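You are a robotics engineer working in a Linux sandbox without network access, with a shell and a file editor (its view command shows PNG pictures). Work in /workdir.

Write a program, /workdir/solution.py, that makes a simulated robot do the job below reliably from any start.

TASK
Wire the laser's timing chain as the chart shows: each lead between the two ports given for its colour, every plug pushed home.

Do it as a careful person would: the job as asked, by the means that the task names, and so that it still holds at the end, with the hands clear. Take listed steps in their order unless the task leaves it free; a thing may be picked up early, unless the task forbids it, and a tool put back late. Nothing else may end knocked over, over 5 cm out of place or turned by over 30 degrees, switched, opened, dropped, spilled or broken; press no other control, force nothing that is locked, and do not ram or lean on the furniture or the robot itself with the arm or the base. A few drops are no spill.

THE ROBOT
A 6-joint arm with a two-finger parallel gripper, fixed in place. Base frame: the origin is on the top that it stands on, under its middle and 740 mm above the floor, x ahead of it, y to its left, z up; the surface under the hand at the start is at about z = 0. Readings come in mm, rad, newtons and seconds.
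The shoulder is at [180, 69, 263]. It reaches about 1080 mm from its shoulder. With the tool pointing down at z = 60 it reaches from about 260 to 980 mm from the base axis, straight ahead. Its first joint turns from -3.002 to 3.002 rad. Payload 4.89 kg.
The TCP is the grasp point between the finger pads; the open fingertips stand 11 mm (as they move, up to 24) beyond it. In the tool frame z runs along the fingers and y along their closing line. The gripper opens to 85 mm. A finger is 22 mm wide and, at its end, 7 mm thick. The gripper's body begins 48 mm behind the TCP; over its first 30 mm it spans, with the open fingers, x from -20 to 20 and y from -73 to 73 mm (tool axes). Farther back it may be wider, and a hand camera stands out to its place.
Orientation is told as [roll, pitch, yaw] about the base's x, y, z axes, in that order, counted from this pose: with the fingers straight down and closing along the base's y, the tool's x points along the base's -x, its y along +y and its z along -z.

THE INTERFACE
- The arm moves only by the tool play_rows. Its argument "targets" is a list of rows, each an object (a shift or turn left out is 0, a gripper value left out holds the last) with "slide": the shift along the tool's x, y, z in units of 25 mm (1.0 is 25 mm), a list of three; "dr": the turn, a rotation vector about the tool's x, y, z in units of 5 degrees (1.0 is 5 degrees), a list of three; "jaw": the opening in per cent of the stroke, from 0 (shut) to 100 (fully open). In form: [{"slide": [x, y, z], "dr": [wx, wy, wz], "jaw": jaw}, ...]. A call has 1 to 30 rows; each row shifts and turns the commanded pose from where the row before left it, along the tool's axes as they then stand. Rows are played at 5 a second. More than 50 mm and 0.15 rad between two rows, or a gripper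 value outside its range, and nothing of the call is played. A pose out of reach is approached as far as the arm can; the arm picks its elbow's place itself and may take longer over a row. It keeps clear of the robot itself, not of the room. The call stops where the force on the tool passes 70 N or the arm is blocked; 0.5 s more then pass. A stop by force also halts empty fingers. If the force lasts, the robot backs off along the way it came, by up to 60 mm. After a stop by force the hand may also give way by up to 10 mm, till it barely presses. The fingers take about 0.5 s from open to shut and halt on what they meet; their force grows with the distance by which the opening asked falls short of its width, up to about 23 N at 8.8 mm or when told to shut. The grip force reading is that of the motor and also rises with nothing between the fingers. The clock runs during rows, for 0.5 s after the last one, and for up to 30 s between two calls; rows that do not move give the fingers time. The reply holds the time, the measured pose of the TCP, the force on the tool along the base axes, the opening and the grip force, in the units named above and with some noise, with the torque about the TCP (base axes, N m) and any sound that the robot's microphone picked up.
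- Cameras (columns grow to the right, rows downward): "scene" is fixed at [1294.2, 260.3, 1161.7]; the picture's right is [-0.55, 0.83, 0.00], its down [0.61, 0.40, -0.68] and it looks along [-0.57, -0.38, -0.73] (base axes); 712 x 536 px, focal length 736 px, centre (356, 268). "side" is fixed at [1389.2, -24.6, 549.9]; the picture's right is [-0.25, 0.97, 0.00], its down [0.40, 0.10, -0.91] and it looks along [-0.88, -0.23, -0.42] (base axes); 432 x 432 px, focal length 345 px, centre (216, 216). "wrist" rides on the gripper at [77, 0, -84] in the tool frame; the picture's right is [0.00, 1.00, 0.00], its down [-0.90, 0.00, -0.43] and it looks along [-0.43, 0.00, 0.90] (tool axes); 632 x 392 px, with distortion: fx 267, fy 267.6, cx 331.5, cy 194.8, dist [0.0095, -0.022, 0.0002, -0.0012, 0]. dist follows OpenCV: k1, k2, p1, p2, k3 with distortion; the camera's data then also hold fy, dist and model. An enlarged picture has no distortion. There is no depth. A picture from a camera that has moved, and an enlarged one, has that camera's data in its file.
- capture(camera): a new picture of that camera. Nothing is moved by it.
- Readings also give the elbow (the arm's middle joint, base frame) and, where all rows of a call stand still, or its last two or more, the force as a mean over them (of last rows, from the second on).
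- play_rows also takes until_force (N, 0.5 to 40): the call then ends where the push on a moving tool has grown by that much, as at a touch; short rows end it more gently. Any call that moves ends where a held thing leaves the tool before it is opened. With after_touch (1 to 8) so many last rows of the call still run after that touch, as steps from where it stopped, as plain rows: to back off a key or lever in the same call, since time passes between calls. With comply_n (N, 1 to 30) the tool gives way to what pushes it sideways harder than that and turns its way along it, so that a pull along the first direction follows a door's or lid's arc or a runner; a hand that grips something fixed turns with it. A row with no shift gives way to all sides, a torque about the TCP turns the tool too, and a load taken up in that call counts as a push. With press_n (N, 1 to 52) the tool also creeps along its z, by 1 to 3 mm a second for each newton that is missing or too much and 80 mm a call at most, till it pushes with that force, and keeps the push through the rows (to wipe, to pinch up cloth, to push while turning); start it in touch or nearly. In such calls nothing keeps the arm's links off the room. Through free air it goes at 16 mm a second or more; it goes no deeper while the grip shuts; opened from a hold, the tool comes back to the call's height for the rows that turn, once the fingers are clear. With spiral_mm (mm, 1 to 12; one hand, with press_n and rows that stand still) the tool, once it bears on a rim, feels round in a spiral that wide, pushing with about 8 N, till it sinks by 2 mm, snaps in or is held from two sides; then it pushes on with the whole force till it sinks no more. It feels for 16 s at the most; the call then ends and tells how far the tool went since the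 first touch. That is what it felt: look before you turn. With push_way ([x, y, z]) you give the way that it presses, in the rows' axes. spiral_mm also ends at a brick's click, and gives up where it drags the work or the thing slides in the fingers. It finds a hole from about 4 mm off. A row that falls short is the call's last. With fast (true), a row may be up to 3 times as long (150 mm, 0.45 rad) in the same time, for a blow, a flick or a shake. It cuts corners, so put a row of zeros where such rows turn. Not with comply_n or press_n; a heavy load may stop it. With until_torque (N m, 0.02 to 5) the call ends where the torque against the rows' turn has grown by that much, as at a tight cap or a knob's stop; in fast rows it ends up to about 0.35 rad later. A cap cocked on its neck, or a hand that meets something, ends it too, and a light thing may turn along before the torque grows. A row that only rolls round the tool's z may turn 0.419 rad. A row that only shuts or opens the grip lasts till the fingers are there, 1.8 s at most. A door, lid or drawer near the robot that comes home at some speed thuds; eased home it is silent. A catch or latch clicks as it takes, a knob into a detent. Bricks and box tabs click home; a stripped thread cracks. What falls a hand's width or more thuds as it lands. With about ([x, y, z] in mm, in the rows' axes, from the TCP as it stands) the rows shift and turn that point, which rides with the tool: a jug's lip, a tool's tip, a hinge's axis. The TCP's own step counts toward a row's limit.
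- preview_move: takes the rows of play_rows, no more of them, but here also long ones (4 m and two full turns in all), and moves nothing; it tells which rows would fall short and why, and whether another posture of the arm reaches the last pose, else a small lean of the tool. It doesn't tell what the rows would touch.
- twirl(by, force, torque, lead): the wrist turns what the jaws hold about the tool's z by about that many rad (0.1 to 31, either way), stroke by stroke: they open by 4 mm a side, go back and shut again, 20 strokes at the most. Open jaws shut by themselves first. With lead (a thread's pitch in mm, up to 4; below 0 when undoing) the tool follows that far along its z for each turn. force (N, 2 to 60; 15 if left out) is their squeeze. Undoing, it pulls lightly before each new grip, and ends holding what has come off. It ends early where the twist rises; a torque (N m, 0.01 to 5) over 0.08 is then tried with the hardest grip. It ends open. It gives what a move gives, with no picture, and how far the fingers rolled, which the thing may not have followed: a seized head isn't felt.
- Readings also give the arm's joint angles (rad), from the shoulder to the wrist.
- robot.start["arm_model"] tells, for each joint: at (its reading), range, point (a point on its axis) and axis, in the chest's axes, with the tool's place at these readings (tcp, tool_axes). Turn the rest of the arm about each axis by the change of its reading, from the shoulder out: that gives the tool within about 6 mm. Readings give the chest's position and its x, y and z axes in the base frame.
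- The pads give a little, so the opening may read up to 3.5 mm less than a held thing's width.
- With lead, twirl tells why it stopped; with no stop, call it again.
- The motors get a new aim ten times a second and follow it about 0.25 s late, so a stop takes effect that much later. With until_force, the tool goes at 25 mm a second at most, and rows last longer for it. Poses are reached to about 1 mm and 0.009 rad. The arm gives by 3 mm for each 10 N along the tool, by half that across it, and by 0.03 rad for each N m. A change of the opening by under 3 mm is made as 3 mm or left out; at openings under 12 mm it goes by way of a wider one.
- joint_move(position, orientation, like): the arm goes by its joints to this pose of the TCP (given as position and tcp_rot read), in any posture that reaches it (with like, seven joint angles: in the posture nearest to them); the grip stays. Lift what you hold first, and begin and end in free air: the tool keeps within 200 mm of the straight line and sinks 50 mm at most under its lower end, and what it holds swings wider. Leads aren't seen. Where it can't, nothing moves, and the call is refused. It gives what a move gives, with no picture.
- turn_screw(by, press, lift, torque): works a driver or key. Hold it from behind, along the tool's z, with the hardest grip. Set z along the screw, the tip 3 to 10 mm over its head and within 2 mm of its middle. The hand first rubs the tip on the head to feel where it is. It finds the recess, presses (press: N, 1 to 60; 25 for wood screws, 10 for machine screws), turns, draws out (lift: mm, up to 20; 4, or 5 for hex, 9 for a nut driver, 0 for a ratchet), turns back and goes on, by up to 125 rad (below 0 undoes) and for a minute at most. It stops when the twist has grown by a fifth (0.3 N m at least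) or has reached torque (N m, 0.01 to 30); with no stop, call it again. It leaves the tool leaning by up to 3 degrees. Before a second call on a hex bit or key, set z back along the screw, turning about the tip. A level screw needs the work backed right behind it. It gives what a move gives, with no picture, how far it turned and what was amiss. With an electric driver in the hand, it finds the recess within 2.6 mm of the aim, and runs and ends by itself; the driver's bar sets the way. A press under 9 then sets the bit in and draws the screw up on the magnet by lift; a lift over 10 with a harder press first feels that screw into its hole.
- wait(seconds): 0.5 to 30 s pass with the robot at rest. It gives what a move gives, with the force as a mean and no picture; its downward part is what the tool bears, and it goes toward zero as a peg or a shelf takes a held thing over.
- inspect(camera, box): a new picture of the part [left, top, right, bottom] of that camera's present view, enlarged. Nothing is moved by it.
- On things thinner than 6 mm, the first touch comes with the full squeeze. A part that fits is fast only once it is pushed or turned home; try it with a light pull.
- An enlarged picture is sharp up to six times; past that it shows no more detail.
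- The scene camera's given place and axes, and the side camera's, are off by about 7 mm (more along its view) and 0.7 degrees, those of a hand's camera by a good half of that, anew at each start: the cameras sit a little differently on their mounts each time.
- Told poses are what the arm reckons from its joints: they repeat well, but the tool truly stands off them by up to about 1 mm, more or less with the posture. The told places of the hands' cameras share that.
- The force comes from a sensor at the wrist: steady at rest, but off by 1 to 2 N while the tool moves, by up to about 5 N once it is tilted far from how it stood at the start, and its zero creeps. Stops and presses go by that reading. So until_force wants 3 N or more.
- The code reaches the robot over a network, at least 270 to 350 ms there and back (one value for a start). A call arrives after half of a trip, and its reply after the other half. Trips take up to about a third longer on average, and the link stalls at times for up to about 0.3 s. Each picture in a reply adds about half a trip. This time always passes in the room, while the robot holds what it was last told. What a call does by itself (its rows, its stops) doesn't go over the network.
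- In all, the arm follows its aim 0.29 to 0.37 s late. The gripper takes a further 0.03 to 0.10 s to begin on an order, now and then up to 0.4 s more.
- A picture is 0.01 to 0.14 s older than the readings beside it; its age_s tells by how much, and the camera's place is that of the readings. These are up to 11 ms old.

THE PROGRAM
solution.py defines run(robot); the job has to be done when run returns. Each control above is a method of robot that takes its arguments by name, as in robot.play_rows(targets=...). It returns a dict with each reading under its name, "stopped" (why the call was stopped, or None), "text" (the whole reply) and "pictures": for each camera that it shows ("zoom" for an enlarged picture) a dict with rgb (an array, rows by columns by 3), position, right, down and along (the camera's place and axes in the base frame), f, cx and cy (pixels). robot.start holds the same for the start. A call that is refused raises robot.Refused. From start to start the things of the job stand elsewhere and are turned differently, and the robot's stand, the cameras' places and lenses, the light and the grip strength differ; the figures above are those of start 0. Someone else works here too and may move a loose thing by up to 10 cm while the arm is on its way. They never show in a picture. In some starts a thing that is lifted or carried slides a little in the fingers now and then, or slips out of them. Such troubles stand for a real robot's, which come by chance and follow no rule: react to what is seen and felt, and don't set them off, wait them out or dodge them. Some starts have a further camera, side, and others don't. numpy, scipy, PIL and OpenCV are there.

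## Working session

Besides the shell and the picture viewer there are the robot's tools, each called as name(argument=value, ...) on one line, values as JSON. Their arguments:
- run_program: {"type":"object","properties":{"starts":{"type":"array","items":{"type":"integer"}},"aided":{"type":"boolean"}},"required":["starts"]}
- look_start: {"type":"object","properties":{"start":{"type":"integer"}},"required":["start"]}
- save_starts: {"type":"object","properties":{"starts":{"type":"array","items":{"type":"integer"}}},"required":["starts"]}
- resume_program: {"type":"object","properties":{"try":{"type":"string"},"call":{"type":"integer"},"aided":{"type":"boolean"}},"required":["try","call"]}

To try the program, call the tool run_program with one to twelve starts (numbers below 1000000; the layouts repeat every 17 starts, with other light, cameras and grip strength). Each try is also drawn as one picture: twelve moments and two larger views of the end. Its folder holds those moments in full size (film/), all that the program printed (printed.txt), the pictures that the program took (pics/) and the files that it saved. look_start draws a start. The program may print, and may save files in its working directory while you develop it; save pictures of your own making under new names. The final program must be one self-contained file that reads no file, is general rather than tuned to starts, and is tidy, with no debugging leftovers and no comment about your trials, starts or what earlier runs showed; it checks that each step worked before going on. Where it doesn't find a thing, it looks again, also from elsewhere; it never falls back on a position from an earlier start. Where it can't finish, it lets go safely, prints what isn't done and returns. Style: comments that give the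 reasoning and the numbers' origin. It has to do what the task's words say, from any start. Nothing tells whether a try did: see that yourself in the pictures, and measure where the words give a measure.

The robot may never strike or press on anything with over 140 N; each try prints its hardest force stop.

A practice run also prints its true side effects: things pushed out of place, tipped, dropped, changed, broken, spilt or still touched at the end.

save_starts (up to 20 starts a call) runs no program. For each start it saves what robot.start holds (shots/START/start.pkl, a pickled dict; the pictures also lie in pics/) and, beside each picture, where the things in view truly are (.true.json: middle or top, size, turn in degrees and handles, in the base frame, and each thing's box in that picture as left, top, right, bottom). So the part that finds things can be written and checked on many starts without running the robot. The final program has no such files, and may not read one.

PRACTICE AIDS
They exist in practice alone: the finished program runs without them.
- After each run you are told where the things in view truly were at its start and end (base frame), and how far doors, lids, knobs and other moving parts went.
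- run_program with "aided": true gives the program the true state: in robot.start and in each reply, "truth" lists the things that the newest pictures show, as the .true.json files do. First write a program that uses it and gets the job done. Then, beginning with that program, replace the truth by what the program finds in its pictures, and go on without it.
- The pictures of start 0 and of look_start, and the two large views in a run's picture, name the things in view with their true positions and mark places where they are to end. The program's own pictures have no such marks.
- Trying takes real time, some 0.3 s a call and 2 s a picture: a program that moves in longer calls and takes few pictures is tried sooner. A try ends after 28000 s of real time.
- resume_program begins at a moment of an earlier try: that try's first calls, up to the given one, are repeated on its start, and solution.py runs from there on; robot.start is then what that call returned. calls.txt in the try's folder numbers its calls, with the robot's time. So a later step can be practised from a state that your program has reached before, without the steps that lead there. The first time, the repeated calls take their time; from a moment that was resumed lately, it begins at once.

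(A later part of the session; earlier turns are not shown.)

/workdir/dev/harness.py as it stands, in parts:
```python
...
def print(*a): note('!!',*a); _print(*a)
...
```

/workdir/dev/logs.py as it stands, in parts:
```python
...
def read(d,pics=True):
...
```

run_program(starts=[6009,6026,6043,6060,6013,6014,6015,6016,6017,6018])

```text
start 6009: the program ran to its end; ended at 933 s after 495 calls; force stops 0; side effects: none; picture: runs/052_start6009/film.png
truly, at the start (base frame, mm): green lead middle [591.0, -154.0, 3.0]; green plug middle [451.0, -231.0, 7.0], turned -43.0 degrees; green plug middle [477.0, -266.0, 7.0], turned 116.0 degrees; white lead middle [243.0, -65.0, 3.0]; white plug middle [395.0, -115.0, 7.0], turned 67.0 degrees; white plug middle [380.0, -149.0, 7.0], turned -152.0 degrees; red lead middle [810.0, -188.0, 3.0]; red plug middle [652.0, -213.0, 7.0], turned 140.0 degrees; red plug middle [664.0, -254.0, 7.0], turned 114.0 degrees; orange lead middle [355.0, -51.0, 3.0]; orange plug middle [503.0, -114.0, 7.0], turned 108.0 degrees; orange plug middle [481.0, -151.0, 7.0], turned 71.0 degrees; yellow lead middle [730.0, -201.0, 3.0]; yellow plug middle [590.0, -277.0, 6.0], turned 127.0 degrees; yellow plug middle [614.0, -312.0, 6.0], turned 129.0 degrees; blue lead middle [220.0, -288.0, 3.0]
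truly, at the end (base frame, mm): green lead middle [390.0, -307.0, 48.0]; green plug middle [370.0, -388.0, 40.0], turned 173.0 degrees; green plug middle [545.0, -388.0, 40.0], turned 175.0 degrees; white lead middle [309.0, -273.0, 16.0]; white plug middle [156.0, -372.0, 39.0], turned 15.0 degrees; white plug middle [455.0, -388.0, 40.0], turned 99.0 degrees; red lead middle [772.0, -275.0, 15.0]; red plug middle [818.0, -372.0, 40.0], turned 155.0 degrees; red plug middle [635.0, -388.0, 40.0], turned 133.0 degrees; orange lead middle [289.0, -234.0, 19.0]; orange plug middle [211.0, -375.0, 40.0], turned -3.0 degrees; orange plug middle [310.0, -388.0, 40.0], turned 179.0 degrees; yellow lead middle [701.0, -265.0, 14.0]; yellow plug middle [757.0, -373.0, 40.0], turned 170.0 degrees; yellow plug middle [590.0, -388.0, 40.0], turned 178.0 degrees; blue lead middle [279.0, -310.0, 20.0]
blue lead to TRIG: the fingers came down on something
All twelve plugs are home.
real 651 s, cpu 66 s

start 6026: the program ran to its end; ended at 992 s after 541 calls; force stops 0; side effects: none; picture: runs/052_start6026/film.png
truly, at the start (base frame, mm): green lead middle [591.0, -154.0, 3.0]; green plug middle [451.0, -231.0, 7.0], turned -43.0 degrees; green plug middle [477.0, -266.0, 7.0], turned 116.0 degrees; white lead middle [243.0, -65.0, 3.0]; white plug middle [395.0, -115.0, 7.0], turned 67.0 degrees; white plug middle [380.0, -149.0, 7.0], turned -152.0 degrees; red lead middle [810.0, -188.0, 3.0]; red plug middle [652.0, -213.0, 7.0], turned 140.0 degrees; red plug middle [664.0, -254.0, 7.0], turned 114.0 degrees; orange lead middle [355.0, -51.0, 3.0]; orange plug middle [503.0, -114.0, 7.0], turned 108.0 degrees; orange plug middle [481.0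, -151.0, 7.0], turned 71.0 degrees; yellow lead middle [730.0, -201.0, 3.0]; yellow plug middle [590.0, -277.0, 6.0], turned 127.0 degrees; yellow plug middle [614.0, -312.0, 6.0], turned 129.0 degrees; blue lead middle [220.0, -288.0, 3.0]
truly, at the end (base frame, mm): green lead middle [460.0, -250.0, 16.0]; green plug middle [545.0, -388.0, 40.0], turned 169.0 degrees; green plug middle [370.0, -388.0, 40.0], turned 13.0 degrees; white lead middle [311.0, -265.0, 22.0]; white plug middle [156.0, -372.0, 40.0], turned -1.0 degrees; white plug middle [455.0, -388.0, 40.0], turned 178.0 degrees; red lead middle [742.0, -263.0, 16.0]; red plug middle [817.0, -373.0, 40.0], turned 2.0 degrees; red plug middle [635.0, -388.0, 40.0], turned 169.0 degrees; orange lead middle [289.0, -238.0, 14.0]; orange plug middle [211.0, -375.0, 40.0], turned 11.0 degrees; orange plug middle [310.0, -388.0, 40.0], turned 5.0 degrees; yellow lead middle [707.0, -248.0, 15.0]; yellow plug middle [590.0, -388.0, 40.0], turned 177.0 degrees; yellow plug middle [758.0, -373.0, 40.0], turned 5.0 degrees; blue lead middle [304.0, -293.0, 18.0]
blue lead to TRIG: the fingers came down on something
white lead to E: the fingers came down on something
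white lead to E: the fingers came down on something
All twelve plugs are home.
real 637 s, cpu 68 s

start 6043: the program ran to its end; ended at 1042 s after 613 calls; force stops 1, the hardest at 104 N; side effects: none; picture: runs/052_start6043/film.png
truly, at the start (base frame, mm): green lead middle [591.0, -154.0, 3.0]; green plug middle [451.0, -231.0, 7.0], turned -43.0 degrees; green plug middle [477.0, -266.0, 7.0], turned 116.0 degrees; white lead middle [243.0, -65.0, 3.0]; white plug middle [395.0, -115.0, 7.0], turned 67.0 degrees; white plug middle [380.0, -149.0, 7.0], turned -152.0 degrees; red lead middle [810.0, -188.0, 3.0]; red plug middle [652.0, -213.0, 7.0], turned 140.0 degrees; red plug middle [664.0, -254.0, 7.0], turned 114.0 degrees; orange lead middle [355.0, -51.0, 3.0]; orange plug middle [503.0, -114.0, 7.0], turned 108.0 degrees; orange plug middle [481.0, -151.0, 7.0], turned 71.0 degrees; yellow lead middle [730.0, -201.0, 3.0]; yellow plug middle [590.0, -277.0, 6.0], turned 127.0 degrees; yellow plug middle [614.0, -312.0, 6.0], turned 129.0 degrees; blue lead middle [220.0, -288.0, 3.0]
truly, at the end (base frame, mm): green lead middle [420.0, -246.0, 15.0]; green plug middle [370.0, -388.0, 40.0], turned 165.0 degrees; green plug middle [545.0, -388.0, 39.0], turned 143.0 degrees; white lead middle [301.0, -287.0, 22.0]; white plug middle [156.0, -372.0, 40.0], turned 169.0 degrees; white plug middle [455.0, -388.0, 39.0], turned 31.0 degrees; red lead middle [768.0, -270.0, 14.0]; red plug middle [818.0, -372.0, 39.0], turned 94.0 degrees; red plug middle [635.0, -388.0, 39.0], turned 76.0 degrees; orange lead middle [298.0, -237.0, 16.0]; orange plug middle [211.0, -375.0, 40.0], turned 39.0 degrees; orange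 plug middle [310.0, -388.0, 40.0], turned 11.0 degrees; yellow lead middle [698.0, -263.0, 14.0]; yellow plug middle [757.0, -373.0, 40.0], turned 21.0 degrees; yellow plug middle [590.0, -388.0, 40.0], turned 176.0 degrees; blue lead middle [282.0, -310.0, 18.0]
white lead to CH 2: the fingers shut to 0.0 mm
All twelve plugs are home.
real 669 s, cpu 71 s

start 6060: the program ran to its end; ended at 1258 s after 630 calls; force stops 0; side effects: none; picture: runs/052_start6060/film.png
truly, at the start (base frame, mm): green lead middle [591.0, -154.0, 3.0]; green plug middle [451.0, -231.0, 7.0], turned -43.0 degrees; green plug middle [477.0, -266.0, 7.0], turned 116.0 degrees; white lead middle [243.0, -65.0, 3.0]; white plug middle [395.0, -115.0, 7.0], turned 67.0 degrees; white plug middle [380.0, -149.0, 7.0], turned -152.0 degrees; red lead middle [810.0, -188.0, 3.0]; red plug middle [652.0, -213.0, 7.0], turned 140.0 degrees; red plug middle [664.0, -254.0, 7.0], turned 114.0 degrees; orange lead middle [355.0, -51.0, 3.0]; orange plug middle [503.0, -114.0, 7.0], turned 108.0 degrees; orange plug middle [481.0, -151.0, 7.0], turned 71.0 degrees; yellow lead middle [730.0, -201.0, 3.0]; yellow plug middle [590.0, -277.0, 6.0], turned 127.0 degrees; yellow plug middle [614.0, -312.0, 6.0], turned 129.0 degrees; blue lead middle [220.0, -288.0, 3.0]
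truly, at the end (base frame, mm): green lead middle [411.0, -252.0, 16.0]; green plug middle [370.0, -388.0, 40.0], turned 51.0 degrees; green plug middle [545.0, -388.0, 39.0], turned 138.0 degrees; white lead middle [299.0, -244.0, 19.0]; white plug middle [455.0, -388.0, 39.0], turned 33.0 degrees; white plug middle [156.0, -372.0, 40.0], turned -3.0 degrees; red lead middle [752.0, -264.0, 30.0]; red plug middle [635.0, -388.0, 40.0], turned 49.0 degrees; red plug middle [818.0, -372.0, 40.0], turned 25.0 degrees; orange lead middle [276.0, -234.0, 15.0]; orange plug middle [210.0, -375.0, 40.0], turned 175.0 degrees; orange plug middle [310.0, -388.0, 39.0], turned 99.0 degrees; yellow lead middle [713.0, -276.0, 22.0]; yellow plug middle [757.0, -373.0, 40.0], turned 89.0 degrees; yellow plug middle [590.0, -388.0, 39.0], turned 159.0 degrees; blue lead middle [285.0, -306.0, 19.0]
blue lead to TRIG: the fingers came down on something
blue lead to TRIG: the fingers came down on something
orange lead to CH 1: the lead is caught
red lead to LAMP: the fingers came down on something
white lead to E: the lead is caught
All twelve plugs are home.
real 844 s, cpu 90 s

start 6013: the program ran to its end; ended at 926 s after 477 calls; force stops 0; side effects: none; picture: runs/052_start6013/film.png
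truly, at the start (base frame, mm): green lead middle [715.0, -38.0, 3.0]; green plug middle [570.0, -106.0, 7.0], turned -47.0 degrees; green plug middle [593.0, -142.0, 7.0], turned 112.0 degrees; white lead middle [314.0, -124.0, 3.0]; white plug middle [474.0, -134.0, 7.0], turned 88.0 degrees; white plug middle [465.0, -177.0, 7.0], turned -110.0 degrees; red lead middle [605.0, -308.0, 3.0]; red plug middle [455.0, -365.0, 7.0], turned -51.0 degrees; red plug middle [475.0, -403.0, 7.0], turned 108.0 degrees; orange lead middle [297.0, -326.0, 3.0]; orange plug middle [421.0, -224.0, 7.0], turned 131.0 degrees; orange plug middle [444.0, -261.0, 7.0], turned -69.0 degrees; yellow lead middle [761.0, -370.0, 3.0]; yellow plug middle [601.0, -366.0, 7.0], turned -73.0 degrees; yellow plug middle [606.0, -409.0, 7.0], turned 86.0 degrees; blue lead middle [172.0, -384.0, 3.0]
truly, at the end (base frame, mm): green lead middle [462.0, -287.0, 16.0]; green plug middle [370.0, -438.0, 40.0], turned -179.0 degrees; green plug middle [545.0, -438.0, 40.0], turned 178.0 degrees; white lead middle [298.0, -336.0, 24.0]; white plug middle [154.0, -422.0, 40.0], turned -4.0 degrees; white plug middle [455.0, -438.0, 40.0], turned 11.0 degrees; red lead middle [717.0, -296.0, 17.0]; red plug middle [815.0, -438.0, 40.0], turned 3.0 degrees; red plug middle [635.0, -438.0, 40.0], turned 17.0 degrees; orange lead middle [253.0, -284.0, 16.0]; orange plug middle [209.0, -425.0, 40.0], turned 172.0 degrees; orange plug middle [310.0, -438.0, 40.0], turned 5.0 degrees; yellow lead middle [683.0, -303.0, 16.0]; yellow plug middle [755.0, -438.0, 40.0], turned 177.0 degrees; yellow plug middle [590.0, -438.0, 40.0], turned 3.0 degrees; blue lead middle [302.0, -346.0, 17.0]
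All twelve plugs are home.
real 584 s, cpu 63 s

start 6014: the program ran to its end; ended at 940 s after 509 calls; force stops 0; side effects: none; picture: runs/052_start6014/film.png
truly, at the start (base frame, mm): green lead middle [830.0, -71.0, 3.0]; green plug middle [679.0, -18.0, 7.0], turned -91.0 degrees; green plug middle [670.0, -60.0, 7.0], turned 68.0 degrees; white lead middle [216.0, -215.0, 3.0]; white plug middle [330.0, -102.0, 7.0], turned 142.0 degrees; white plug middle [356.0, -136.0, 7.0], turned -155.0 degrees; red lead middle [737.0, -236.0, 3.0]; red plug middle [601.0, -202.0, 7.0], turned -121.0 degrees; red plug middle [577.0, -237.0, 7.0], turned 48.0 degrees; orange lead middle [300.0, -188.0, 5.0]; orange plug middle [463.0, -190.0, 7.0], turned 127.0 degrees; orange plug middle [444.0, -229.0, 7.0], turned -126.0 degrees; yellow lead middle [824.0, -317.0, 3.0]; yellow plug middle [679.0, -263.0, 7.0], turned -112.0 degrees; yellow plug middle [662.0, -301.0, 7.0], turned 62.0 degrees; blue lead middle [201.0, -362.0, 3.0]
truly, at the end (base frame, mm): green lead middle [460.0, -251.0, 21.0]; green plug middle [370.0, -388.0, 40.0], turned -165.0 degrees; green plug middle [545.0, -388.0, 40.0], turned 178.0 degrees; white lead middle [273.0, -310.0, 29.0]; white plug middle [155.0, -388.0, 40.0], turned 5.0 degrees; white plug middle [455.0, -388.0, 40.0], turned 103.0 degrees; red lead middle [692.0, -241.0, 16.0]; red plug middle [816.0, -364.0, 40.0], turned -180.0 degrees; red plug middle [635.0, -388.0, 40.0], turned 4.0 degrees; orange lead middle [190.0, -281.0, 18.0]; orange plug middle [210.0, -388.0, 40.0], turned 4.0 degrees; orange plug middle [310.0, -388.0, 40.0], turned 18.0 degrees; yellow lead middle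 [684.0, -252.0, 14.0]; yellow plug middle [757.0, -375.0, 40.0], turned 27.0 degrees; yellow plug middle [590.0, -388.0, 40.0], turned 115.0 degrees; blue lead middle [283.0, -337.0, 18.0]
All twelve plugs are home.
real 575 s, cpu 55 s

start 6015: the program ran to its end; ended at 999 s after 523 calls; force stops 0; side effects: none; picture: runs/052_start6015/film.png
truly, at the start (base frame, mm): green lead middle [752.0, -150.0, 3.0]; green plug middle [595.0, -122.0, 7.0], turned -82.0 degrees; green plug middle [593.0, -165.0, 7.0], turned 77.0 degrees; white lead middle [171.0, -192.0, 3.0]; white plug middle [330.0, -172.0, 7.0], turned 99.0 degrees; white plug middle [329.0, -215.0, 7.0], turned -107.0 degrees; red lead middle [823.0, -338.0, 3.0]; red plug middle [665.0, -308.0, 7.0], turned -80.0 degrees; red plug middle [663.0, -350.0, 7.0], turned -80.0 degrees; orange lead middle [303.0, -137.0, 3.0]; orange plug middle [463.0, -125.0, 7.0], turned 96.0 degrees; orange plug middle [461.0, -168.0, 7.0], turned -103.0 degrees; yellow lead middle [691.0, -398.0, 3.0]; yellow plug middle [552.0, -318.0, 7.0], turned -79.0 degrees; yellow plug middle [536.0, -358.0, 7.0], turned 33.0 degrees; blue lead middle [312.0, -246.0, 3.0]
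truly, at the end (base frame, mm): green lead middle [461.0, -300.0, 20.0]; green plug middle [370.0, -438.0, 40.0], turned 179.0 degrees; green plug middle [545.0, -438.0, 40.0], turned 176.0 degrees; white lead middle [259.0, -378.0, 16.0]; white plug middle [155.0, -438.0, 40.0], turned 4.0 degrees; white plug middle [455.0, -438.0, 40.0], turned 14.0 degrees; red lead middle [759.0, -324.0, 17.0]; red plug middle [811.0, -405.0, 40.0], turned 165.0 degrees; red plug middle [635.0, -438.0, 40.0], turned 0.0 degrees; orange lead middle [254.0, -289.0, 16.0]; orange plug middle [210.0, -438.0, 40.0], turned 2.0 degrees; orange plug middle [310.0, -438.0, 40.0], turned 25.0 degrees; yellow lead middle [744.0, -390.0, 12.0]; yellow plug middle [753.0, -420.0, 39.0], turned 108.0 degrees; yellow plug middle [590.0, -438.0, 40.0], turned 165.0 degrees; blue lead middle [277.0, -405.0, 17.0]
white lead to CH 2: the fingers came down on something
All twelve plugs are home.
real 574 s, cpu 62 s

start 6016: the program ran to its end; ended at 958 s after 505 calls; force stops 0; side effects: none; picture: runs/052_start6016/film.png
truly, at the start (base frame, mm): green lead middle [808.0, -109.0, 3.0]; green plug middle [648.0, -106.0, 7.0], turned -73.0 degrees; green plug middle [653.0, -149.0, 7.0], turned 86.0 degrees; white lead middle [327.0, -195.0, 3.0]; white plug middle [438.0, -78.0, 7.0], turned 138.0 degrees; white plug middle [463.0, -114.0, 7.0], turned -63.0 degrees; red lead middle [617.0, -251.0, 3.0]; red plug middle [474.0, -256.0, 7.0], turned -102.0 degrees; red plug middle [462.0, -297.0, 7.0], turned 67.0 degrees; orange lead middle [316.0, -153.0, 4.0]; orange plug middle [475.0, -173.0, 7.0], turned -78.0 degrees; orange plug middle [458.0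, -236.0, 7.0], turned 85.0 degrees; yellow lead middle [710.0, -276.0, 3.0]; yellow plug middle [550.0, -290.0, 7.0], turned -73.0 degrees; yellow plug middle [560.0, -332.0, 7.0], turned 92.0 degrees; blue lead middle [225.0, -315.0, 3.0]
truly, at the end (base frame, mm): green lead middle [467.0, -237.0, 14.0]; green plug middle [370.0, -388.0, 40.0], turned 174.0 degrees; green plug middle [545.0, -388.0, 39.0], turned 7.0 degrees; white lead middle [296.0, -290.0, 23.0]; white plug middle [155.0, -388.0, 40.0], turned 3.0 degrees; white plug middle [455.0, -388.0, 39.0], turned 6.0 degrees; red lead middle [719.0, -301.0, 17.0]; red plug middle [813.0, -369.0, 40.0], turned 14.0 degrees; red plug middle [635.0, -388.0, 40.0], turned 120.0 degrees; orange lead middle [248.0, -240.0, 15.0]; orange plug middle [210.0, -388.0, 40.0], turned 16.0 degrees; orange plug middle [310.0, -388.0, 40.0], turned 23.0 degrees; yellow lead middle [714.0, -264.0, 15.0]; yellow plug middle [754.0, -378.0, 40.0], turned 17.0 degrees; yellow plug middle [590.0, -388.0, 40.0], turned 143.0 degrees; blue lead middle [282.0, -341.0, 19.0]
red lead to LAMP: the fingers came down on something
All twelve plugs are home.
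real 609 s, cpu 54 s

start 6017: the program ran to its end; ended at 880 s after 475 calls; force stops 0; side effects: none; picture: runs/052_start6017/film.png
truly, at the start (base frame, mm): green lead middle [681.0, -130.0, 3.0]; green plug middle [521.0, -119.0, 7.0], turned -76.0 degrees; green plug middle [524.0, -162.0, 7.0], turned 83.0 degrees; white lead middle [384.0, -107.0, 3.0]; white plug middle [500.0, 4.0, 7.0], turned 135.0 degrees; white plug middle [525.0, -31.0, 7.0], turned -63.0 degrees; red lead middle [730.0, -226.0, 3.0]; red plug middle [571.0, -206.0, 7.0], turned -79.0 degrees; red plug middle [571.0, -249.0, 7.0], turned 80.0 degrees; orange lead middle [332.0, -262.0, 3.0]; orange plug middle [462.0, -263.0, 7.0], turned 131.0 degrees; orange plug middle [485.0, -300.0, 7.0], turned -69.0 degrees; yellow lead middle [713.0, -315.0, 3.0]; yellow plug middle [553.0, -323.0, 7.0], turned -69.0 degrees; yellow plug middle [561.0, -365.0, 7.0], turned 90.0 degrees; blue lead middle [219.0, -375.0, 3.0]
truly, at the end (base frame, mm): green lead middle [461.0, -237.0, 14.0]; green plug middle [370.0, -388.0, 39.0], turned 171.0 degrees; green plug middle [545.0, -388.0, 40.0], turned 30.0 degrees; white lead middle [301.0, -276.0, 23.0]; white plug middle [155.0, -388.0, 40.0], turned -178.0 degrees; white plug middle [455.0, -388.0, 40.0], turned 27.0 degrees; red lead middle [735.0, -253.0, 16.0]; red plug middle [819.0, -384.0, 40.0], turned 3.0 degrees; red plug middle [635.0, -388.0, 40.0], turned 165.0 degrees; orange lead middle [269.0, -250.0, 17.0]; orange plug middle [210.0, -388.0, 40.0], turned 140.0 degrees; orange plug middle [310.0, -388.0, 40.0], turned 14.0 degrees; yellow lead middle [696.0, -261.0, 16.0]; yellow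 plug middle [759.0, -385.0, 40.0], turned 176.0 degrees; yellow plug middle [590.0, -388.0, 40.0], turned 2.0 degrees; blue lead middle [299.0, -360.0, 11.0]
All twelve plugs are home.
real 553 s, cpu 50 s

start 6018: the program ran to its end; ended at 929 s after 491 calls; force stops 0; side effects: none; picture: runs/052_start6018/film.png
truly, at the start (base frame, mm): green lead middle [746.0, -208.0, 3.0]; green plug middle [610.0, -123.0, 6.0], turned 63.0 degrees; green plug middle [592.0, -162.0, 6.0], turned 65.0 degrees; white lead middle [364.0, -169.0, 3.0]; white plug middle [476.0, -55.0, 7.0], turned -65.0 degrees; white plug middle [502.0, -89.0, 7.0], turned -130.0 degrees; red lead middle [726.0, -263.0, 3.0]; red plug middle [571.0, -246.0, 6.0], turned -93.0 degrees; red plug middle [564.0, -275.0, 6.0], turned -90.0 degrees; orange lead middle [276.0, -120.0, 4.0]; orange plug middle [424.0, -187.0, 7.0], turned 25.0 degrees; orange plug middle [396.0, -225.0, 7.0], turned -118.0 degrees; yellow lead middle [782.0, -323.0, 3.0]; yellow plug middle [622.0, -331.0, 7.0], turned 93.0 degrees; yellow plug middle [630.0, -373.0, 7.0], turned 59.0 degrees; blue lead middle [194.0, -388.0, 3.0]
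truly, at the end (base frame, mm): green lead middle [526.0, -327.0, 19.0]; green plug middle [370.0, -438.0, 40.0], turned 178.0 degrees; green plug middle [545.0, -438.0, 40.0], turned 170.0 degrees; white lead middle [300.0, -338.0, 23.0]; white plug middle [155.0, -438.0, 40.0], turned 17.0 degrees; white plug middle [455.0, -438.0, 39.0], turned 37.0 degrees; red lead middle [694.0, -304.0, 19.0]; red plug middle [820.0, -421.0, 40.0], turned 17.0 degrees; red plug middle [635.0, -438.0, 40.0], turned 10.0 degrees; orange lead middle [247.0, -290.0, 15.0]; orange plug middle [210.0, -438.0, 40.0], turned 2.0 degrees; orange plug middle [310.0, -438.0, 40.0], turned 6.0 degrees; yellow lead middle [680.0, -297.0, 16.0]; yellow plug middle [760.0, -423.0, 39.0], turned 162.0 degrees; yellow plug middle [590.0, -438.0, 40.0], turned 155.0 degrees; blue lead middle [280.0, -400.0, 20.0]
All twelve plugs are home.
real 585 s, cpu 52 s
```

```bash
cd /workdir/dev && python3 - <<'E'
from logs import read
L=read('052_start6043',False)
for i,(n,kw,rep) in enumerate(L):
    if isinstance(rep,dict) and rep.get('stopped') and 'until' not in rep['stopped'] :
        print(i,n,rep['stopped'][:200])
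E
grep -n -i "force\|stop" ../runs/052_start6043/calls.txt | grep -v until_force | head
```

```text
240 play_rows stopped in row 1: the force on the tool passed its limit at 104 N (the readings are from after the stop); the commanded pose is now the measured one
```

```bash
cd /workdir/dev && cat parts/40_arm.py
```

```text
# ------------------------------------------------------------------------------------------------ the arm

TOOL_DOWN = np.diag([-1.0, 1.0, -1.0])
UPPER_ARM, FOREARM = 425.0, 392.0  # as the arm's model tells them, like the wrist's offsets in `Links`

# The robot stops its parts short of one another. The least distances that it allows between their centre lines were
# fitted to previews of moves, to about 3 mm: from the upper arm, the forearm, the column, the mast and the foot plate.
KEPT_APART = {
    "forearm": (None, None, 148, 80, 63),
    "first wrist": (None, None, 120, 100, 75),
    "second wrist": (144, None, None, 100, None),
    "hand": (120, 107, 110, 90, 57),
    "knuckles": (70, 69, 80, 60, 30),
    "camera": (70, 40, 80, 60, 31),
    "fingers": (None, None, None, None, 12),
}
MAST = np.array([-98.0, -168.0, 0.0])
PLATE = ([0.0, -37.5, 78.0], [141.0, 167.5, 18.0])  # its middle and half its size
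# Shifts and turns that are tried on a pose to get it clear of something; none is downward, where the leads lie.
NUDGES = np.random.default_rng(0).normal(size=(60, 6)) * [30, 30, 25, 0.25, 0.15, 0.1]
NUDGES[:, 2] = np.abs(NUDGES[:, 2])
HUBS = ((-130, 150, 130), (0, 170, 130), (150, 170, 130))  # places (u, n, z) before the row where the hand has room to turn


@dataclass(frozen=True)
class Pose:
    """A pose of the TCP. The camera is at the hand's back, and `heading` is the level way to its front.

    `tilt` swings the fingers forward from straight down; `roll` then turns the hand about the heading.
    """
    place: np.ndarray
    heading: float
    tilt: float = 0.0
    roll: float = 0.0

    @staticmethod
    def of(place, axes):
        heading, roll, pitch = Rotation.from_matrix(axes @ TOOL_DOWN).as_euler("ZXY")
        return Pose(np.array(place, float), heading, -pitch, roll)

    @cached_property
    def axes(self):
        """The tool's axes as columns."""
        return tool_axes([self])[0]

    def to_base(self, tool_points):
        return self.place + np.asarray(tool_points) @ self.axes.T

    def to_tool(self, points):
        return (np.asarray(points) - self.place) @ self.axes

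    def moved(self, shift, heading=0.0, tilt=0.0, roll=0.0):
        return Pose(self.place + shift, self.heading + heading, self.tilt + tilt, self.roll + roll)

    def putting(self, tool_point, at):
        """The same attitude, placed so that this point of the tool comes to lie there."""
        return replace(self, place=at - self.axes @ tool_point)

    def turn_to(self, other):
        return math.hypot(other.heading - self.heading, other.tilt - self.tilt) + abs(other.roll - self.roll)

    def apart(self, other):
        """A distance between poses, in which a turn counts by how far it takes the camera."""
        return math.dist(self.place, other.place) + 100 * self.turn_to(other)

    def toward(self, other, share):
        return self.moved((other.place - self.place) * share, (other.heading - self.heading) * share,
                          (other.tilt - self.tilt) * share, (other.roll - self.roll) * share)


def tool_axes(poses):
    return Rotation.from_euler("ZXY", [(pose.heading, pose.roll, -pose.tilt) for pose in poses]).as_matrix() @ TOOL_DOWN


def steps_along(start, way, step, turn):
    """Poses along the way, at most so far and so much turned from one another."""
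    steps = []
    for a, b in zip([start] + way, way):
        count = max(1, math.ceil(math.dist(a.place, b.place) / step), math.ceil(a.turn_to(b) / turn))
        steps += [a.toward(b, (i + 1) / count) for i in range(count)]
    return steps


def rows_for(start, steps):
    return [{"slide": (a.to_tool(b.place) / 25).tolist(),
             "dr": (Rotation.from_matrix(a.axes.T @ b.axes).as_rotvec() / deg(5)).tolist()}
            for a, b in zip([start] + steps, steps)]


def box_points(xs, ys, zs):
    """Points about 6 mm apart on the surface of a box."""
    points = grid(*(np.linspace(a, b, 2 + int(abs(b - a) / 6)) for a, b in (xs, ys, zs)))
    return points[((points == points.min(0)) | (points == points.max(0))).any(1)]


@cache
def hand_points(opening):
    """The hand's outline in the tool frame, for openings up to 45 mm, measured on pictures and by light touches."""
    y = opening / 2
    finger = np.concatenate([
        box_points((-11, 11), (y, y + FINGER_THICKNESS), (-13, FINGER_END)),  # pad
        box_points((-7, 7), (y + FINGER_THICKNESS, y + 13), (-13, 17)),       # its back
        box_points((-15, 15), (y, y + 18), (-38, -13)),                       # lower knuckle
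        box_points((-20, 20), (0, y + 14), (-88, -38)),                       # inner link
        box_points((-14, 14), (y + 18, y + 35), (-45, -19)),                  # outer link, in three steps
        box_points((-14, 14), (y + 18, 56 + y / 3), (-80, -45)),
        box_points((-14, 14), (56, 65 + y / 3), (-80, -71)),
    ])
    angle, z = grid(np.linspace(0, math.tau, 32), np.linspace(-200, -100, 11)).T
    return np.concatenate([finger, finger * [1, -1, 1],
                           np.column_stack([40 * np.cos(angle), 40 * np.sin(angle), z]),  # body
                           box_points((-52.3, -32), (-18, 18), (-123, -83)),              # box at the front
                           box_points((64, 98), (-15, 15), (-118, -82))])                 # camera


class Links:
    """Where the arm's joints are, with the elbow up, in each of these poses."""

    def __init__(self, arm, poses):
        self.places, self.axes = np.array([pose.place for pose in poses]), tool_axes(poses)
        along, closing = self.axes[..., 2], self.axes[..., 1]
        self.wrist = self.places - along * arm.tool_length  # where the last two axes cross
        x, y, _ = (self.wrist - arm.pivot).T
        self.swing = np.arctan2(y, x) - np.arcsin(np.minimum(134 / np.maximum(np.hypot(x, y), 1), 1))
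        self.side = np.column_stack([-np.sin(self.swing), np.cos(self.swing), 0 * x])  # the shoulder's axis
        inward = unit(np.cross(self.side, along))
        zero = np.cross(along, inward)
        self.twist = np.arctan2(dot(np.cross(zero, closing), along), dot(zero, closing))  # the last joint's angle
        self.fifth = self.wrist + 100 * inward
        self.fourth = self.fifth - 127 * self.side
        self.shoulder = arm.pivot + 7 * self.side
        self.span = np.linalg.norm(self.fourth - self.shoulder, axis=1)
        lift = np.arccos(np.clip((UPPER_ARM ** 2 + self.span ** 2 - FOREARM ** 2) / (2 * UPPER_ARM * self.span), -1, 1))
        out = unit(self.fourth - self.shoulder)
        self.elbow = self.shoulder + UPPER_ARM * (np.cos(lift) * out.T + np.sin(lift) * np.cross(out, self.side).T).T

    def to_base(self, tool_points):
        """An array of poses by points by coordinates."""
        return self.places[:, None] + np.asarray(tool_points, float) @ self.axes.transpose(0, 2, 1)


def between(start, end, count):
    return np.linspace(start, end, count, axis=1)


class Arm:
    """Moves the arm by poses, and takes the hand camera's pictures."""

    def __init__(self, robot):
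        self.robot = robot
        self.reading = robot.start
        model = robot.start["arm_model"]
        points, axes = np.array(model["point"]), np.array(model["axis"])
        self.pivot = points[0] + robot.start["chest position"]
        self.tool_length = math.dist(points[5] + axes[5] * ((points[6] - points[5]) @ axes[5]), model["tcp"])
        self.twist_limit = model["range"][6][1] - deg(2)
        self.wide = View(robot.start["pictures"]["wrist"])
        self.camera_place = self.now.to_tool(self.wide.told_place)
        self.camera_axes = self.wide.told_axes @ self.now.axes
        self.camera_error = np.zeros(6)
        self.bench = None
        self.held = None  # the plug between the fingers, in the tool frame

    @property
    def now(self):
        axes = Rotation.from_euler("xyz", self.reading["tcp_rot"]).as_matrix() @ TOOL_DOWN
        return self.unwound([Pose.of(self.reading["position"], axes)])[0]

    @property
    def force(self):
        return np.array(self.reading.get("mean force", self.reading["ft_force"]), float)

    @property
    def width(self):
        return self.reading["grip_width"]

    def unwound(self, poses):
        """The poses with their headings counted so that going evenly between them keeps the last joint in range."""
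        links = Links(self, poses)
        return [replace(pose, heading=heading + wrap(pose.heading - heading))
                for pose, heading in zip(poses, links.swing - links.twist)]

    # ---- what is in the way

    def clearance(self, poses, opening=OPEN, enough=20.0, load=None):
        """How far the hand, the wrist and a plug `load` stay from everything but loose leads, in each pose."""
        links, hand = Links(self, poses), hand_points(round(opening))
        if load is not None:
            hand = np.concatenate([hand, load.at(np.array([0.0, BOOT_END]))])
        points = links.to_base(hand)
        # The wrist's housings, as balls of 55 mm radius.
        balls = np.concatenate([between(links.wrist, links.fifth, 3),
                                between(links.fifth, links.fourth - 13 * links.side, 3)], 1)
        return np.min([self.bench.distance(points, enough).min(1),
                       points[:, hand[:, 2] < -13, 2].min(1),  # only the pads may come near the bench top
                       np.minimum(self.bench.distance(balls, enough + 55), balls[..., 2]).min(1) - 55], 0)

    def leeway(self, poses):
        """How far the arm stays from where it would meet itself or a joint's end, in each pose."""
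        links = Links(self, poses)
        elbow, fourth = links.elbow - 21 * links.side, links.fourth - 21 * links.side
        parts = {"forearm": between(elbow, fourth, 12),
                 "first wrist": between(links.fourth - 10 * links.side, links.fifth - 5 * links.side, 5),
                 "second wrist": between(links.fifth + 0.09 * (links.wrist - links.fifth), links.wrist, 4),
                 "hand": links.to_base(grid([0], [0], np.linspace(-20, 137, 5) - self.tool_length)),
                 "knuckles": links.to_base(grid([0], [-46, 0, 46], [-46, -86])),
                 "camera": links.to_base([[77, 0, -100]]),
                 "fingers": links.to_base(grid([0], [-20, 20], [10]))}
        bodies = [(from_line, (links.shoulder + 130 * links.side)[:, None], (links.elbow + 130 * links.side)[:, None]),
                  (from_line, elbow[:, None], fourth[:, None]),
                  (from_line, self.pivot * [1, 1, 0], self.pivot - 12 * UP),
                  (from_line, MAST, MAST + 1500 * UP),
                  (from_box, *PLATE)]
        gaps = [distance(parts[name], *body).min(1) - least for name, leasts in KEPT_APART.items()
                for (distance, *body), least in zip(bodies, leasts) if least]
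        return np.min(gaps + [UPPER_ARM + FOREARM - 15 - links.span, 150 * (self.twist_limit - np.abs(links.twist))], 0)

    def is_clear(self, poses, clearance, leeway=0.0, opening=OPEN):
        return self.leeway(poses).min() >= leeway and self.clearance(poses, opening, clearance + 1).min() >= clearance

    def reaches(self, way):
        """Whether the arm can follow this way. Where that is a near thing, the robot is asked."""
        start, way = self.now, self.unwound(way)
        if self.leeway(steps_along(start, way, 15.0, 0.1)).min() > 12:
            return True
        for coarse in (1, 1.5, 2.5, 5, 10):  # a preview takes 30 rows at most
            steps = steps_along(start, way, 40 * coarse, 0.2 * coarse)
            if len(steps) <= 30:
                break
        try:
            return not self.robot.preview_move(targets=rows_for(start, steps)).get("would fall short")
        except self.robot.Refused:
            return False

    def route(self, start, goal, caution=5.0):
        """A way between two poses that keeps 12 mm off things and `caution` off the arm's limits; or None."""
        start, goal = self.unwound([start, goal])
        opening = min(max(self.width, OPEN), 45)

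        def room(poses):
            return np.minimum(self.clearance(poses, opening, load=self.held), self.leeway(poses) + 12 - caution)

        # Either end may be in a tight place; from there the margin has to grow by and by.
        ends = list(zip((start, goal), room([start, goal]) - 1.5))

        def spare(poses):
            return room(poses) - [min(12, *(at_end + 0.05 * pose.apart(end) for end, at_end in ends)) for pose in poses]

        def mend(a, b, depth):
            """Go straight, or else round the worst place of the straight way."""
            steps = steps_along(a, [b], 12.0, 0.08)
            spares = spare(steps)
            if spares.min() >= 0:
                return [b]
            for spread in (0.5, 1.2, 3)[:3 * depth]:
                trials = self.unwound([steps[spares.argmin()].moved(nudge[:3], *nudge[3:]) for nudge in spread * NUDGES])
                trials = list(itertools.compress(trials, spare(trials) >= 5 * spread))
                via = min(trials, key=lambda pose: a.apart(pose) + pose.apart(b), default=None)
                first = via and mend(a, via, depth - 1)
                second = first and mend(via, b, depth - 1)
                if second:
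                    return first + second
            return None

        def by_hubs():
            """Ways that do the turning over the open bench."""
            hubs = [replace(start.toward(goal, share), place=self.bench.row.to_base(place), roll=0.0)
                    for place in HUBS for share in (0.5, 1, 0)]
            for hub in sorted(self.unwound(hubs), key=lambda hub: start.apart(hub) + hub.apart(goal))[:6]:
                first = mend(start, hub, 2)
                second = first and mend(hub, goal, 2)
                yield second and first + second

        return mend(start, goal, 3) or next(filter(None, by_hubs()), None)

    def way_to(self, goal, via=(), then=()):
        """A way by the poses `via` to the goal, from where the arm can go on by `then`; or None."""
        via = list(via)
        for caution in (5.0, 12.0):
            way = self.route(via[-1] if via else self.now, goal, caution)
            if not way:
                break
            if self.reaches(via + way + list(then)):
                return via + way
        return None

    # ---- moving

    def _play(self, steps, jaw=None, **options):
        start = self.now
        while steps:
            part, steps = steps[:30], steps[30:]
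            rows = rows_for(start, part)
            if jaw is not None:
                rows[0]["jaw"] = 100 * jaw / STROKE
            self.reading = self.robot.play_rows(targets=rows, **options)
            if self.reading["stopped"] or "short" in self.reading["text"]:
                return False
            start = part[-1]
        return True

    def move(self, way, step=45.0, **options):
        """Go through these poses, `step` mm a row; True if nothing stopped the arm."""
        # The arm lags by 0.3 s and would cut the corners, so it stands still for a row at each.
        way = [pose for pose in self.unwound(way) for _ in range(2)][:-1]
        return self._play(steps_along(self.now, way, step, 0.14), **options)

    def feel_along(self, way, limit):
        """Go through these poses unless something holds the hand back by `limit`; True if it got to the end."""
        steps = steps_along(self.now, self.unwound(way), 20.0, 0.14)
        while True:
            start, width = self.now, self.width
            if self._play(steps, until_force=limit):
                return True
            # The sensor's zero wanders as the hand tilts. Such a stop doesn't come again at once, a real one does.
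            now = self.now
            if not self.reading["stopped"] or start.apart(now) < 12 or self.width < width - 2:
                return False
            nearest = int(np.argmin([now.apart(pose) for pose in steps]))
            steps = steps_along(now, steps[min(nearest + 1, len(steps) - 1):], 25.0, 0.145)

    def grip(self, opening):
        self.reading = self.robot.play_rows(targets=[{"jaw": 100 * opening / STROKE}])

    def rest(self):
        """Stand still for a moment; the force then read is a mean."""
        self.reading = self.robot.wait(seconds=0.5)

    def travel(self, goals, clearance=15.0, **how):
        """Go to the first of these poses that is clear and in reach; True if the arm got there."""
        for goal in goals:
            way = self.way_to(goal) if self.is_clear([goal], clearance, 3) else None
            if way:
                return self.move(way, **how)
        return False

    # ---- looking

    def viewpoint(self, target, heading, elevation, distance, drop=0.0):
        """The pose that looks at the target along this heading, so steeply down and from so far.

        The target then lies by `drop` off the picture's middle, away from the fingers.
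        """
        steepness = math.atan2(self.camera_axes[2, 2], -self.camera_axes[2, 0])
        sight = level(heading) * math.cos(elevation) - UP * math.sin(elevation)
        return Pose(target, heading, steepness - elevation + drop).putting(self.camera_place, target - sight * distance)

    def viewpoints(self, target, heading, elevation, distance, drop=0.0):
        """That viewpoint, and then others less and less like it, for where it is out of reach."""
        changes = grid([0, -15, 15, -30, -45, -60], [0, 7, -7, -14], [0, 30, 70], [0, -10, 10])
        for aside, steeper, farther, lower in changes[np.argsort(np.abs(changes) @ [1 / 15, 1 / 7, 1 / 30, 1 / 10])]:
            yield self.viewpoint(target, heading + deg(aside), elevation + deg(steeper), distance + farther, drop + deg(lower))

    def look(self, points=None):
        """A picture of the hand camera, enlarged to these points if any are given, with the TCP's pose as `pose`."""
        box = None
        if points is not None:
            now = self.now
            self.wide.told_axes, self.wide.told_place = self.camera_axes @ now.axes.T, now.to_base(self.camera_place)
            self.wide.correct(self.camera_error)
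            pixels, size = self.wide.project(np.reshape(points, (-1, 3))), np.array(self.wide.rgb.shape[1::-1])
            pixels = np.clip(pixels, 0, size)
            # Keep the picture's own proportions; enlarging more than six times shows nothing more.
            half = size * min(max((np.ptp(pixels, axis=0) / size).max(), 1 / 6), 1) / 2
            middle = np.clip((pixels.min(0) + pixels.max(0)) / 2, half, size - half)
            if half[0] < 0.4 * size[0]:
                box = [round(v) for v in (*(middle - half), *(middle + half))]
        if box:
            picture = self.robot.inspect(camera="wrist", box=box)["pictures"]["zoom"]
        else:
            picture = self.robot.capture(camera="wrist")["pictures"]["wrist"]
        view = View(picture, self.camera_error)
        axes = view.told_axes.T @ self.camera_axes
        view.pose = Pose.of(view.told_place - axes @ self.camera_place, axes)
        view.sway = self.sway(view)
        return view

    def sway(self, view):
        """What an error in each joint's angle, from the second to the fifth, adds to the camera's error in this view."""
        links = Links(self, [view.pose])
        points = np.concatenate([links.shoulder, links.elbow, links.fourth, links.fifth])
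        axes = np.concatenate([links.side] * 3 + [unit(links.wrist - links.fifth)])
        return np.hstack([-axes @ view.told_axes.T, np.cross(axes, view.place - points) @ view.told_axes.T])
```

```bash
cd /workdir/dev && python3 logs.py 052_start6043 224 250 | cut -c1-260; f=$(find ../runs/052_start6043 -name notes.txt); grep -n "==" $f; cat parts/30_ports.py | sed -n 1,140p | cut -c1-170
```

```text
224 play_rows 3 {} t 402.1 [455.0, -376.1, 59.3] [-0.003, -0.218, -1.571] F [-2.3, 9.6, -0.8] w 12.9  {'heard': 'snap'}
225 play_rows 3 {} t 403.6 [454.9, -376.9, 59.2] [-0.003, -0.216, -1.571] F [-2.0, 11.2, -0.2] w 12.9  {}
226 play_rows 3 {} t 405.2 [454.9, -377.0, 59.1] [-0.003, -0.216, -1.571] F [-2.6, 14.2, 2.1] w 12.9  {}
227 play_rows 3 {} t 406.7 [454.9, -377.1, 59.1] [-0.003, -0.213, -1.571] F [-2.9, 17.7, 2.9] w 12.9  {}
228 play_rows 1 {} t 407.8 [455.0, -376.9, 58.9] [-0.004, -0.221, -1.573] F [-3.0, 3.5, -0.6] w 12.9  {}
229 play_rows 1 {} t 409.5 [455.0, -376.9, 58.9] [-0.004, -0.22, -1.573] F [-0.7, 0.2, -0.5] w 18.2  {}
230 play_rows 6 {} t 411.6 [455.2, -361.4, 120.3] [-0.002, -0.234, -1.564] F [-0.7, 0.4, -0.7] w 18.2  {}
231 inspect {'camera': 'wrist', 'box': [248, 131, 430, 243]}
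232 play_rows 6 {} t 415.2 [358.3, -137.8, 230.4] [0.0, 0.075, -1.571] F [-0.5, -0.1, -0.1] w 18.2  {}
233 inspect {'camera': 'wrist', 'box': [150, 0, 512, 225]}
234 play_rows 7 {} t 418.7 [446.8, -87.2, 90.6] [0.002, -0.201, -0.682] F [-0.7, -0.5, 0.1] w 18.2  {}
235 inspect {'camera': 'wrist', 'box': [154, 102, 361, 231]}
236 play_rows 2 {} t 420.5 [414.7, -127.3, 89.7] [0.007, -0.21, -0.682] F [-0.2, -0.4, -0.7] w 18.2  {}
237 inspect {'camera': 'wrist', 'box': [235, 101, 443, 230]}
238 play_rows 1 {} t 422.1 [413.2, -125.6, 69.6] [-0.009, -0.238, -0.689] F [-0.5, -0.1, -0.6] w 18.2  {}
239 play_rows 1 {'until_force': 6.0} t 424.6 [413.2, -125.4, 30.3] [0.001, -0.237, -0.692] F [-0.3, -0.1, 0.5] w 18.2  {}
240 play_rows 1 {} t 426.2 [413.7, -125.4, 35.9] [0.004, -0.239, -0.689] F [-2.0, 0.9, 8.4] w 0.0 stopped in row 1: the force on the tool passed its limit at  {'stops so far': '1, the hardest at 104 N', 'stopped in row 1': 'the force on the tool passed its lim
241 play_rows 1 {} t 427.9 [413.6, -125.3, 36.0] [0.004, -0.241, -0.689] F [-0.8, -0.6, -0.5] w 18.6  {'stops so far': '1, the hardest at 104 N'}
242 play_rows 6 {} t 430.0 [401.5, -115.5, 97.2] [0.004, -0.241, -0.689] F [-0.4, -0.5, -0.1] w 18.6  {'stops so far': '1, the hardest at 104 N'}
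243 play_rows 7 {} t 432.6 [386.5, -145.1, 229.1] [0.002, 0.082, -1.571] F [-0.8, -0.5, -0.1] w 18.6  {'stops so far': '1, the hardest at 104 N'}
244 inspect {'camera': 'wrist', 'box': [150, 0, 512, 225]}
245 play_rows 8 {} t 436.3 [446.4, -92.9, 89.8] [-0.005, -0.21, -0.569] F [-0.4, 0.0, -0.3] w 18.6  {'stops so far': '1, the hardest at 104 N'}
246 inspect {'camera': 'wrist', 'box': [159, 108, 361, 233]}
247 play_rows 2 {} t 438.2 [418.3, -135.3, 89.9] [0.003, -0.21, -0.578] F [0.0, -0.2, -0.5] w 18.6  {'stops so far': '1, the hardest at 104 N'}
248 inspect {'camera': 'wrist', 'box': [238, 110, 440, 235]}
249 preview 13 every row is in reach
3:[39] == blue D [-174.   70.] 81 0.98 
12:[74] == blue TRIG [-102.  108.] 18 0.82 
14:[83] == blue TRIG [-35. 365.] 81 0.99 
27:[123] == green C [-66. 140.] -54 0.97 
36:[154] == green GATE [-152.  185.] -57 0.98 
49:[192] == white E [-167.  256.] 66 0.9 
58:[233] == white CH 2 [-127.  276.] 51 0.92 
62:[244] == white CH 2 [-118.  266.] 57 0.89 
75:[281] == orange MONITOR [-83. 255.] 60 0.95 
84:[314] == orange CH 1 [-26. 309.] 78 0.96 
97:[351] == yellow B [71. 94.] -51 0.97 {'red', 'orange'}
106:[382] == yellow Q-SWITCH [ 42. 126.] -45 0.97 {'red', 'orange'}
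119:[419] == red A [115. 146.] -87 0.97 {'orange', 'yellow'}
128:[450] == red LAMP [ 39. 189.] -69 0.98 {'orange', 'yellow'}
# ---------------------------------------------------------------------------------- instruments and ports

# The row of instruments as coarse patches of colour: (u's, n's, z's, RGB) in the frame of the delay generator.
ROW_PATCHES = [
    (range(190, 330, 45), [-40, -100], [128], (90, 90, 95)),      # laser driver: top, front
    (range(190, 330, 45), [10], [60], (38, 40, 45)),
    (range(-105, 106, 35), [-15, -50], [104], (215, 215, 205)),   # delay generator: top, front
    (range(-105, 106, 35), [0], [25, 60], (165, 165, 152)),
    (range(-255, -150, 25), [-15, -50], [104], (120, 155, 130)),  # gate unit: top, front
    (range(-255, -150, 25), [0], [25, 60], (70, 100, 82)),
    (range(-480, -300, 35), [-15, -50], [144], (150, 160, 178)),  # oscilloscope: top, front, screen
    (range(-480, -300, 35), [0], [25], (135, 142, 155)),
    (range(-410, -300, 35), [0], [104], (30, 33, 38)),
    (range(-450, 130, 50), [40, 150], [0], (110, 115, 120)),      # the bench before them
]


def tones(rgb):
    """Lightness, greenness and warmth in logarithms: exposure and colour cast only add constants to them."""
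    red, green, blue = np.moveaxis(np.log(np.asarray(rgb, np.float32) + 8), -1, 0)
    return np.stack([(red + green + blue) / 3, green - (red + blue) / 2, red - blue], -1)


def guess_row(view):
    """The row's frame, to a few cm, from a fixed camera's picture, and how well it matches (1 at best)."""
    points = np.concatenate([grid(u, n, z) for u, n, z, _ in ROW_PATCHES]).astype(float)
    wanted = tones([rgb for u, n, z, rgb in ROW_PATCHES for _ in grid(u, n, z)])
    wanted = unit((wanted - wanted.mean(0)).T).T
    image = tones(blur(view.rgb, 1.5))

    def match(frames):
        x, y, cos, sin = frames[:, :1], frames[:, 1:2], np.cos(frames[:, 2:]), np.sin(frames[:, 2:])
        u, n, z = points.T
        seen = sample(image, view.project(np.stack([x + cos * u - sin * n, y + sin * u + cos * n, 0 * x + z], -1)))
        seen -= seen.mean(1, keepdims=True)
        return ((seen * wanted).sum(1) / (np.linalg.norm(seen, axis=1) + 1e-3)).mean(1)

    # Try the gate unit's green top at each of the greenest places within the arm's reach, in every turn.
    places = grid(np.arange(-700, 1100, 20.0), np.arange(-1100, 1100, 20.0), [INSTRUMENTS["gate unit"][2]])
    pixels = view.project(places)
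    green = np.where(view.shows(pixels), sample(blur(image[..., 1], 6.0), pixels), -1)
    places = places[np.argsort(-green)[:300]]
    tried = [np.column_stack([places[:, :2] - Frame(0, 0, turn).to_base([-205, -30, 0])[:2], np.full(300, turn)])
             for turn in np.radians(np.arange(-180, 180, 5))]
    best = np.concatenate(tried)[np.concatenate([match(frames) for frames in tried]).argmax()]
    near = best + grid(np.arange(-30, 31, 5), np.arange(-30, 31, 5), np.radians(np.arange(-6, 7, 1.5)))
    score = match(near)
    return Frame(*near[np.argsort(-score)[:20]].mean(0)), score.max()


def find_rings(view, frame, u_range, z_range):
    """Pixels of what looks like a port on this part of a panel's plane, the best first, with their scores."""
    step = 0.5
    us, zs = np.arange(u_range[0] - 7, u_range[1] + 7.1, step), np.arange(z_range[0] - 7, z_range[1] + 7.1, step)
    pixels = view.project(frame.to_base(grid(us, [0.0], zs))).reshape(len(us), len(zs), 2)
    light = sample(np.log(blur(view.rgb.mean(2), 0.7) + 10), pixels)
    radius = np.hypot(*np.mgrid[-14:15, -14:15]) * step
    inside = (radius <= 6.6).astype(np.float32)  # what lies outside the ring differs from panel to panel
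    wanted = blur(radius > HOLE_RADIUS, 1.5)
    wanted = (wanted - (wanted * inside).sum() / inside.sum()) * inside
    mean, square = (cv2.filter2D(v, -1, inside / inside.sum()) for v in (light, light * light))
    # The constant keeps faint mottling from scoring like a hole.
    spread = np.sqrt(np.maximum(square - mean * mean, 0) + 0.05 ** 2)
    score = cv2.filter2D(light, -1, wanted / np.linalg.norm(wanted)) / (spread * math.sqrt(inside.sum()))
    score[~view.shows(pixels, 2)] = 0
    score, pixels = score[14:-14, 14:-14], pixels[14:-14, 14:-14]
    return [(pixels[i, j], score[i, j]) for i, j in peaks(score, 0.7, 8)]


def centre_ring(view, frame, pixel):
    """The exact pixel of a port's middle, from the edges of its hole and ring; None if they don't fit."""
    ray, normal = view.ray(pixel), frame.axes[1]
    middle = view.place - ray * frame.to_local(view.place)[1] / (ray @ normal)
    light = np.log(blur(view.rgb.mean(2), max(0.6, 0.15 * view.scale(middle))) + 10)
    angles = np.linspace(0, math.tau, 48, endpoint=False)
    spokes = np.outer(np.cos(angles), frame.axes[0]) + np.outer(np.sin(angles), UP)
    for reach in (1.5, 0.8):
        offsets = np.linspace(-reach, reach, 41)
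        rows, misses = [], []
        for index, (radius, sign) in enumerate([(HOLE_RADIUS, 1), (RING_RADIUS, -1)]):
            profile = sample(light, view.project(middle + spokes[:, None] * (radius + offsets)[:, None]))
            slope = sign * np.gradient(profile, offsets, axis=1)
            best = slope.argmax(1)
            clear = (best > 0) & (best < 40) & (slope.max(1) > 0.08)
            # Unknowns: the middle's shift, and each edge's radius, which blur changes a little.
            rows.append(np.column_stack([np.cos(angles), np.sin(angles), np.tile(np.eye(2)[index], (48, 1))])[clear])
            misses.append(offsets[best][clear])
        rows, misses = np.concatenate(rows), np.concatenate(misses)
        if len(rows) < 36:
            return None
        fit = least_squares(lambda x: np.append(rows @ x - misses, x[2:]), np.zeros(4), loss="cauchy", f_scale=0.15)
        middle = middle + fit.x[0] * frame.axes[0] + fit.x[1] * UP
    return view.project(middle) if (np.abs(fit.fun[:-2]) < 0.3).sum() >= 36 else None


class Bench:
    """The instruments: where their ports are, and what room they leave to the arm."""

    def __init__(self, row):
        self.frames = {name: row.shifted(spec[0]) for name, spec in INSTRUMENTS.items()}
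        self.owner = {port: name for name, spec in INSTRUMENTS.items() for port in spec[3]}
        self.port_height = PORT_HEIGHT
        self.filled = set()  # the ports that have their plugs

    @property
    def row(self):
        return self.frames["delay generator"]

    def panel(self, port):
        return self.frames[self.owner[port]]

    def port(self, port):
        return self.panel(port).to_base([INSTRUMENTS[self.owner[port]][3][port], 0.0, self.port_height])

    def see_port(self, view, port, within):
        """The pixel of that port, sought so many mm around where it should be, or None."""
        panel = self.panel(port)
        u, _, z = panel.to_local(self.port(port))
        for pixel, _ in find_rings(view, panel, (u - within, u + within), (z - within, z + within))[:2]:
            pixel = centre_ring(view, panel, pixel)
            if pixel is not None:
                return pixel
        return None

    def sight_ports(self, view, name, within):
        """The pixels of this instrument's free ports that the picture shows."""
        pixels = {port: self.see_port(view, port, within) for port in INSTRUMENTS[name][3]
                  if port not in self.filled and view.shows(view.project(self.port(port)), 25)}
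        return {port: pixel for port, pixel in pixels.items() if pixel is not None}

    def ring_out(self, view, port):
        """How far out from its surveyed place a steep picture shows the ring round a plug; 0 if that isn't clear."""
        place, axes = self.port(port), self.panel(port).axes
        light = np.log(blur(view.rgb.mean(2), max(0.6, 0.12 * view.scale(place))) + 10)
        angles = np.radians(np.linspace(-10, 190, 41))  # the plug hides the rest
        spokes = np.outer(np.cos(angles), axes[0]) + np.outer(np.sin(angles), UP)
        shifts = grid(np.arange(-4, 4, 0.1), np.arange(-5, 2, 0.1), [0])  # pushes slide an instrument back, not forward
        inner, outer = (sample(light, view.project((place + shifts @ axes)[:, None] + spokes * (RING_RADIUS + across)))
                        for across in (-0.35, 0.35))
        score = np.tanh((inner - outer) / 0.2).mean(1)
```

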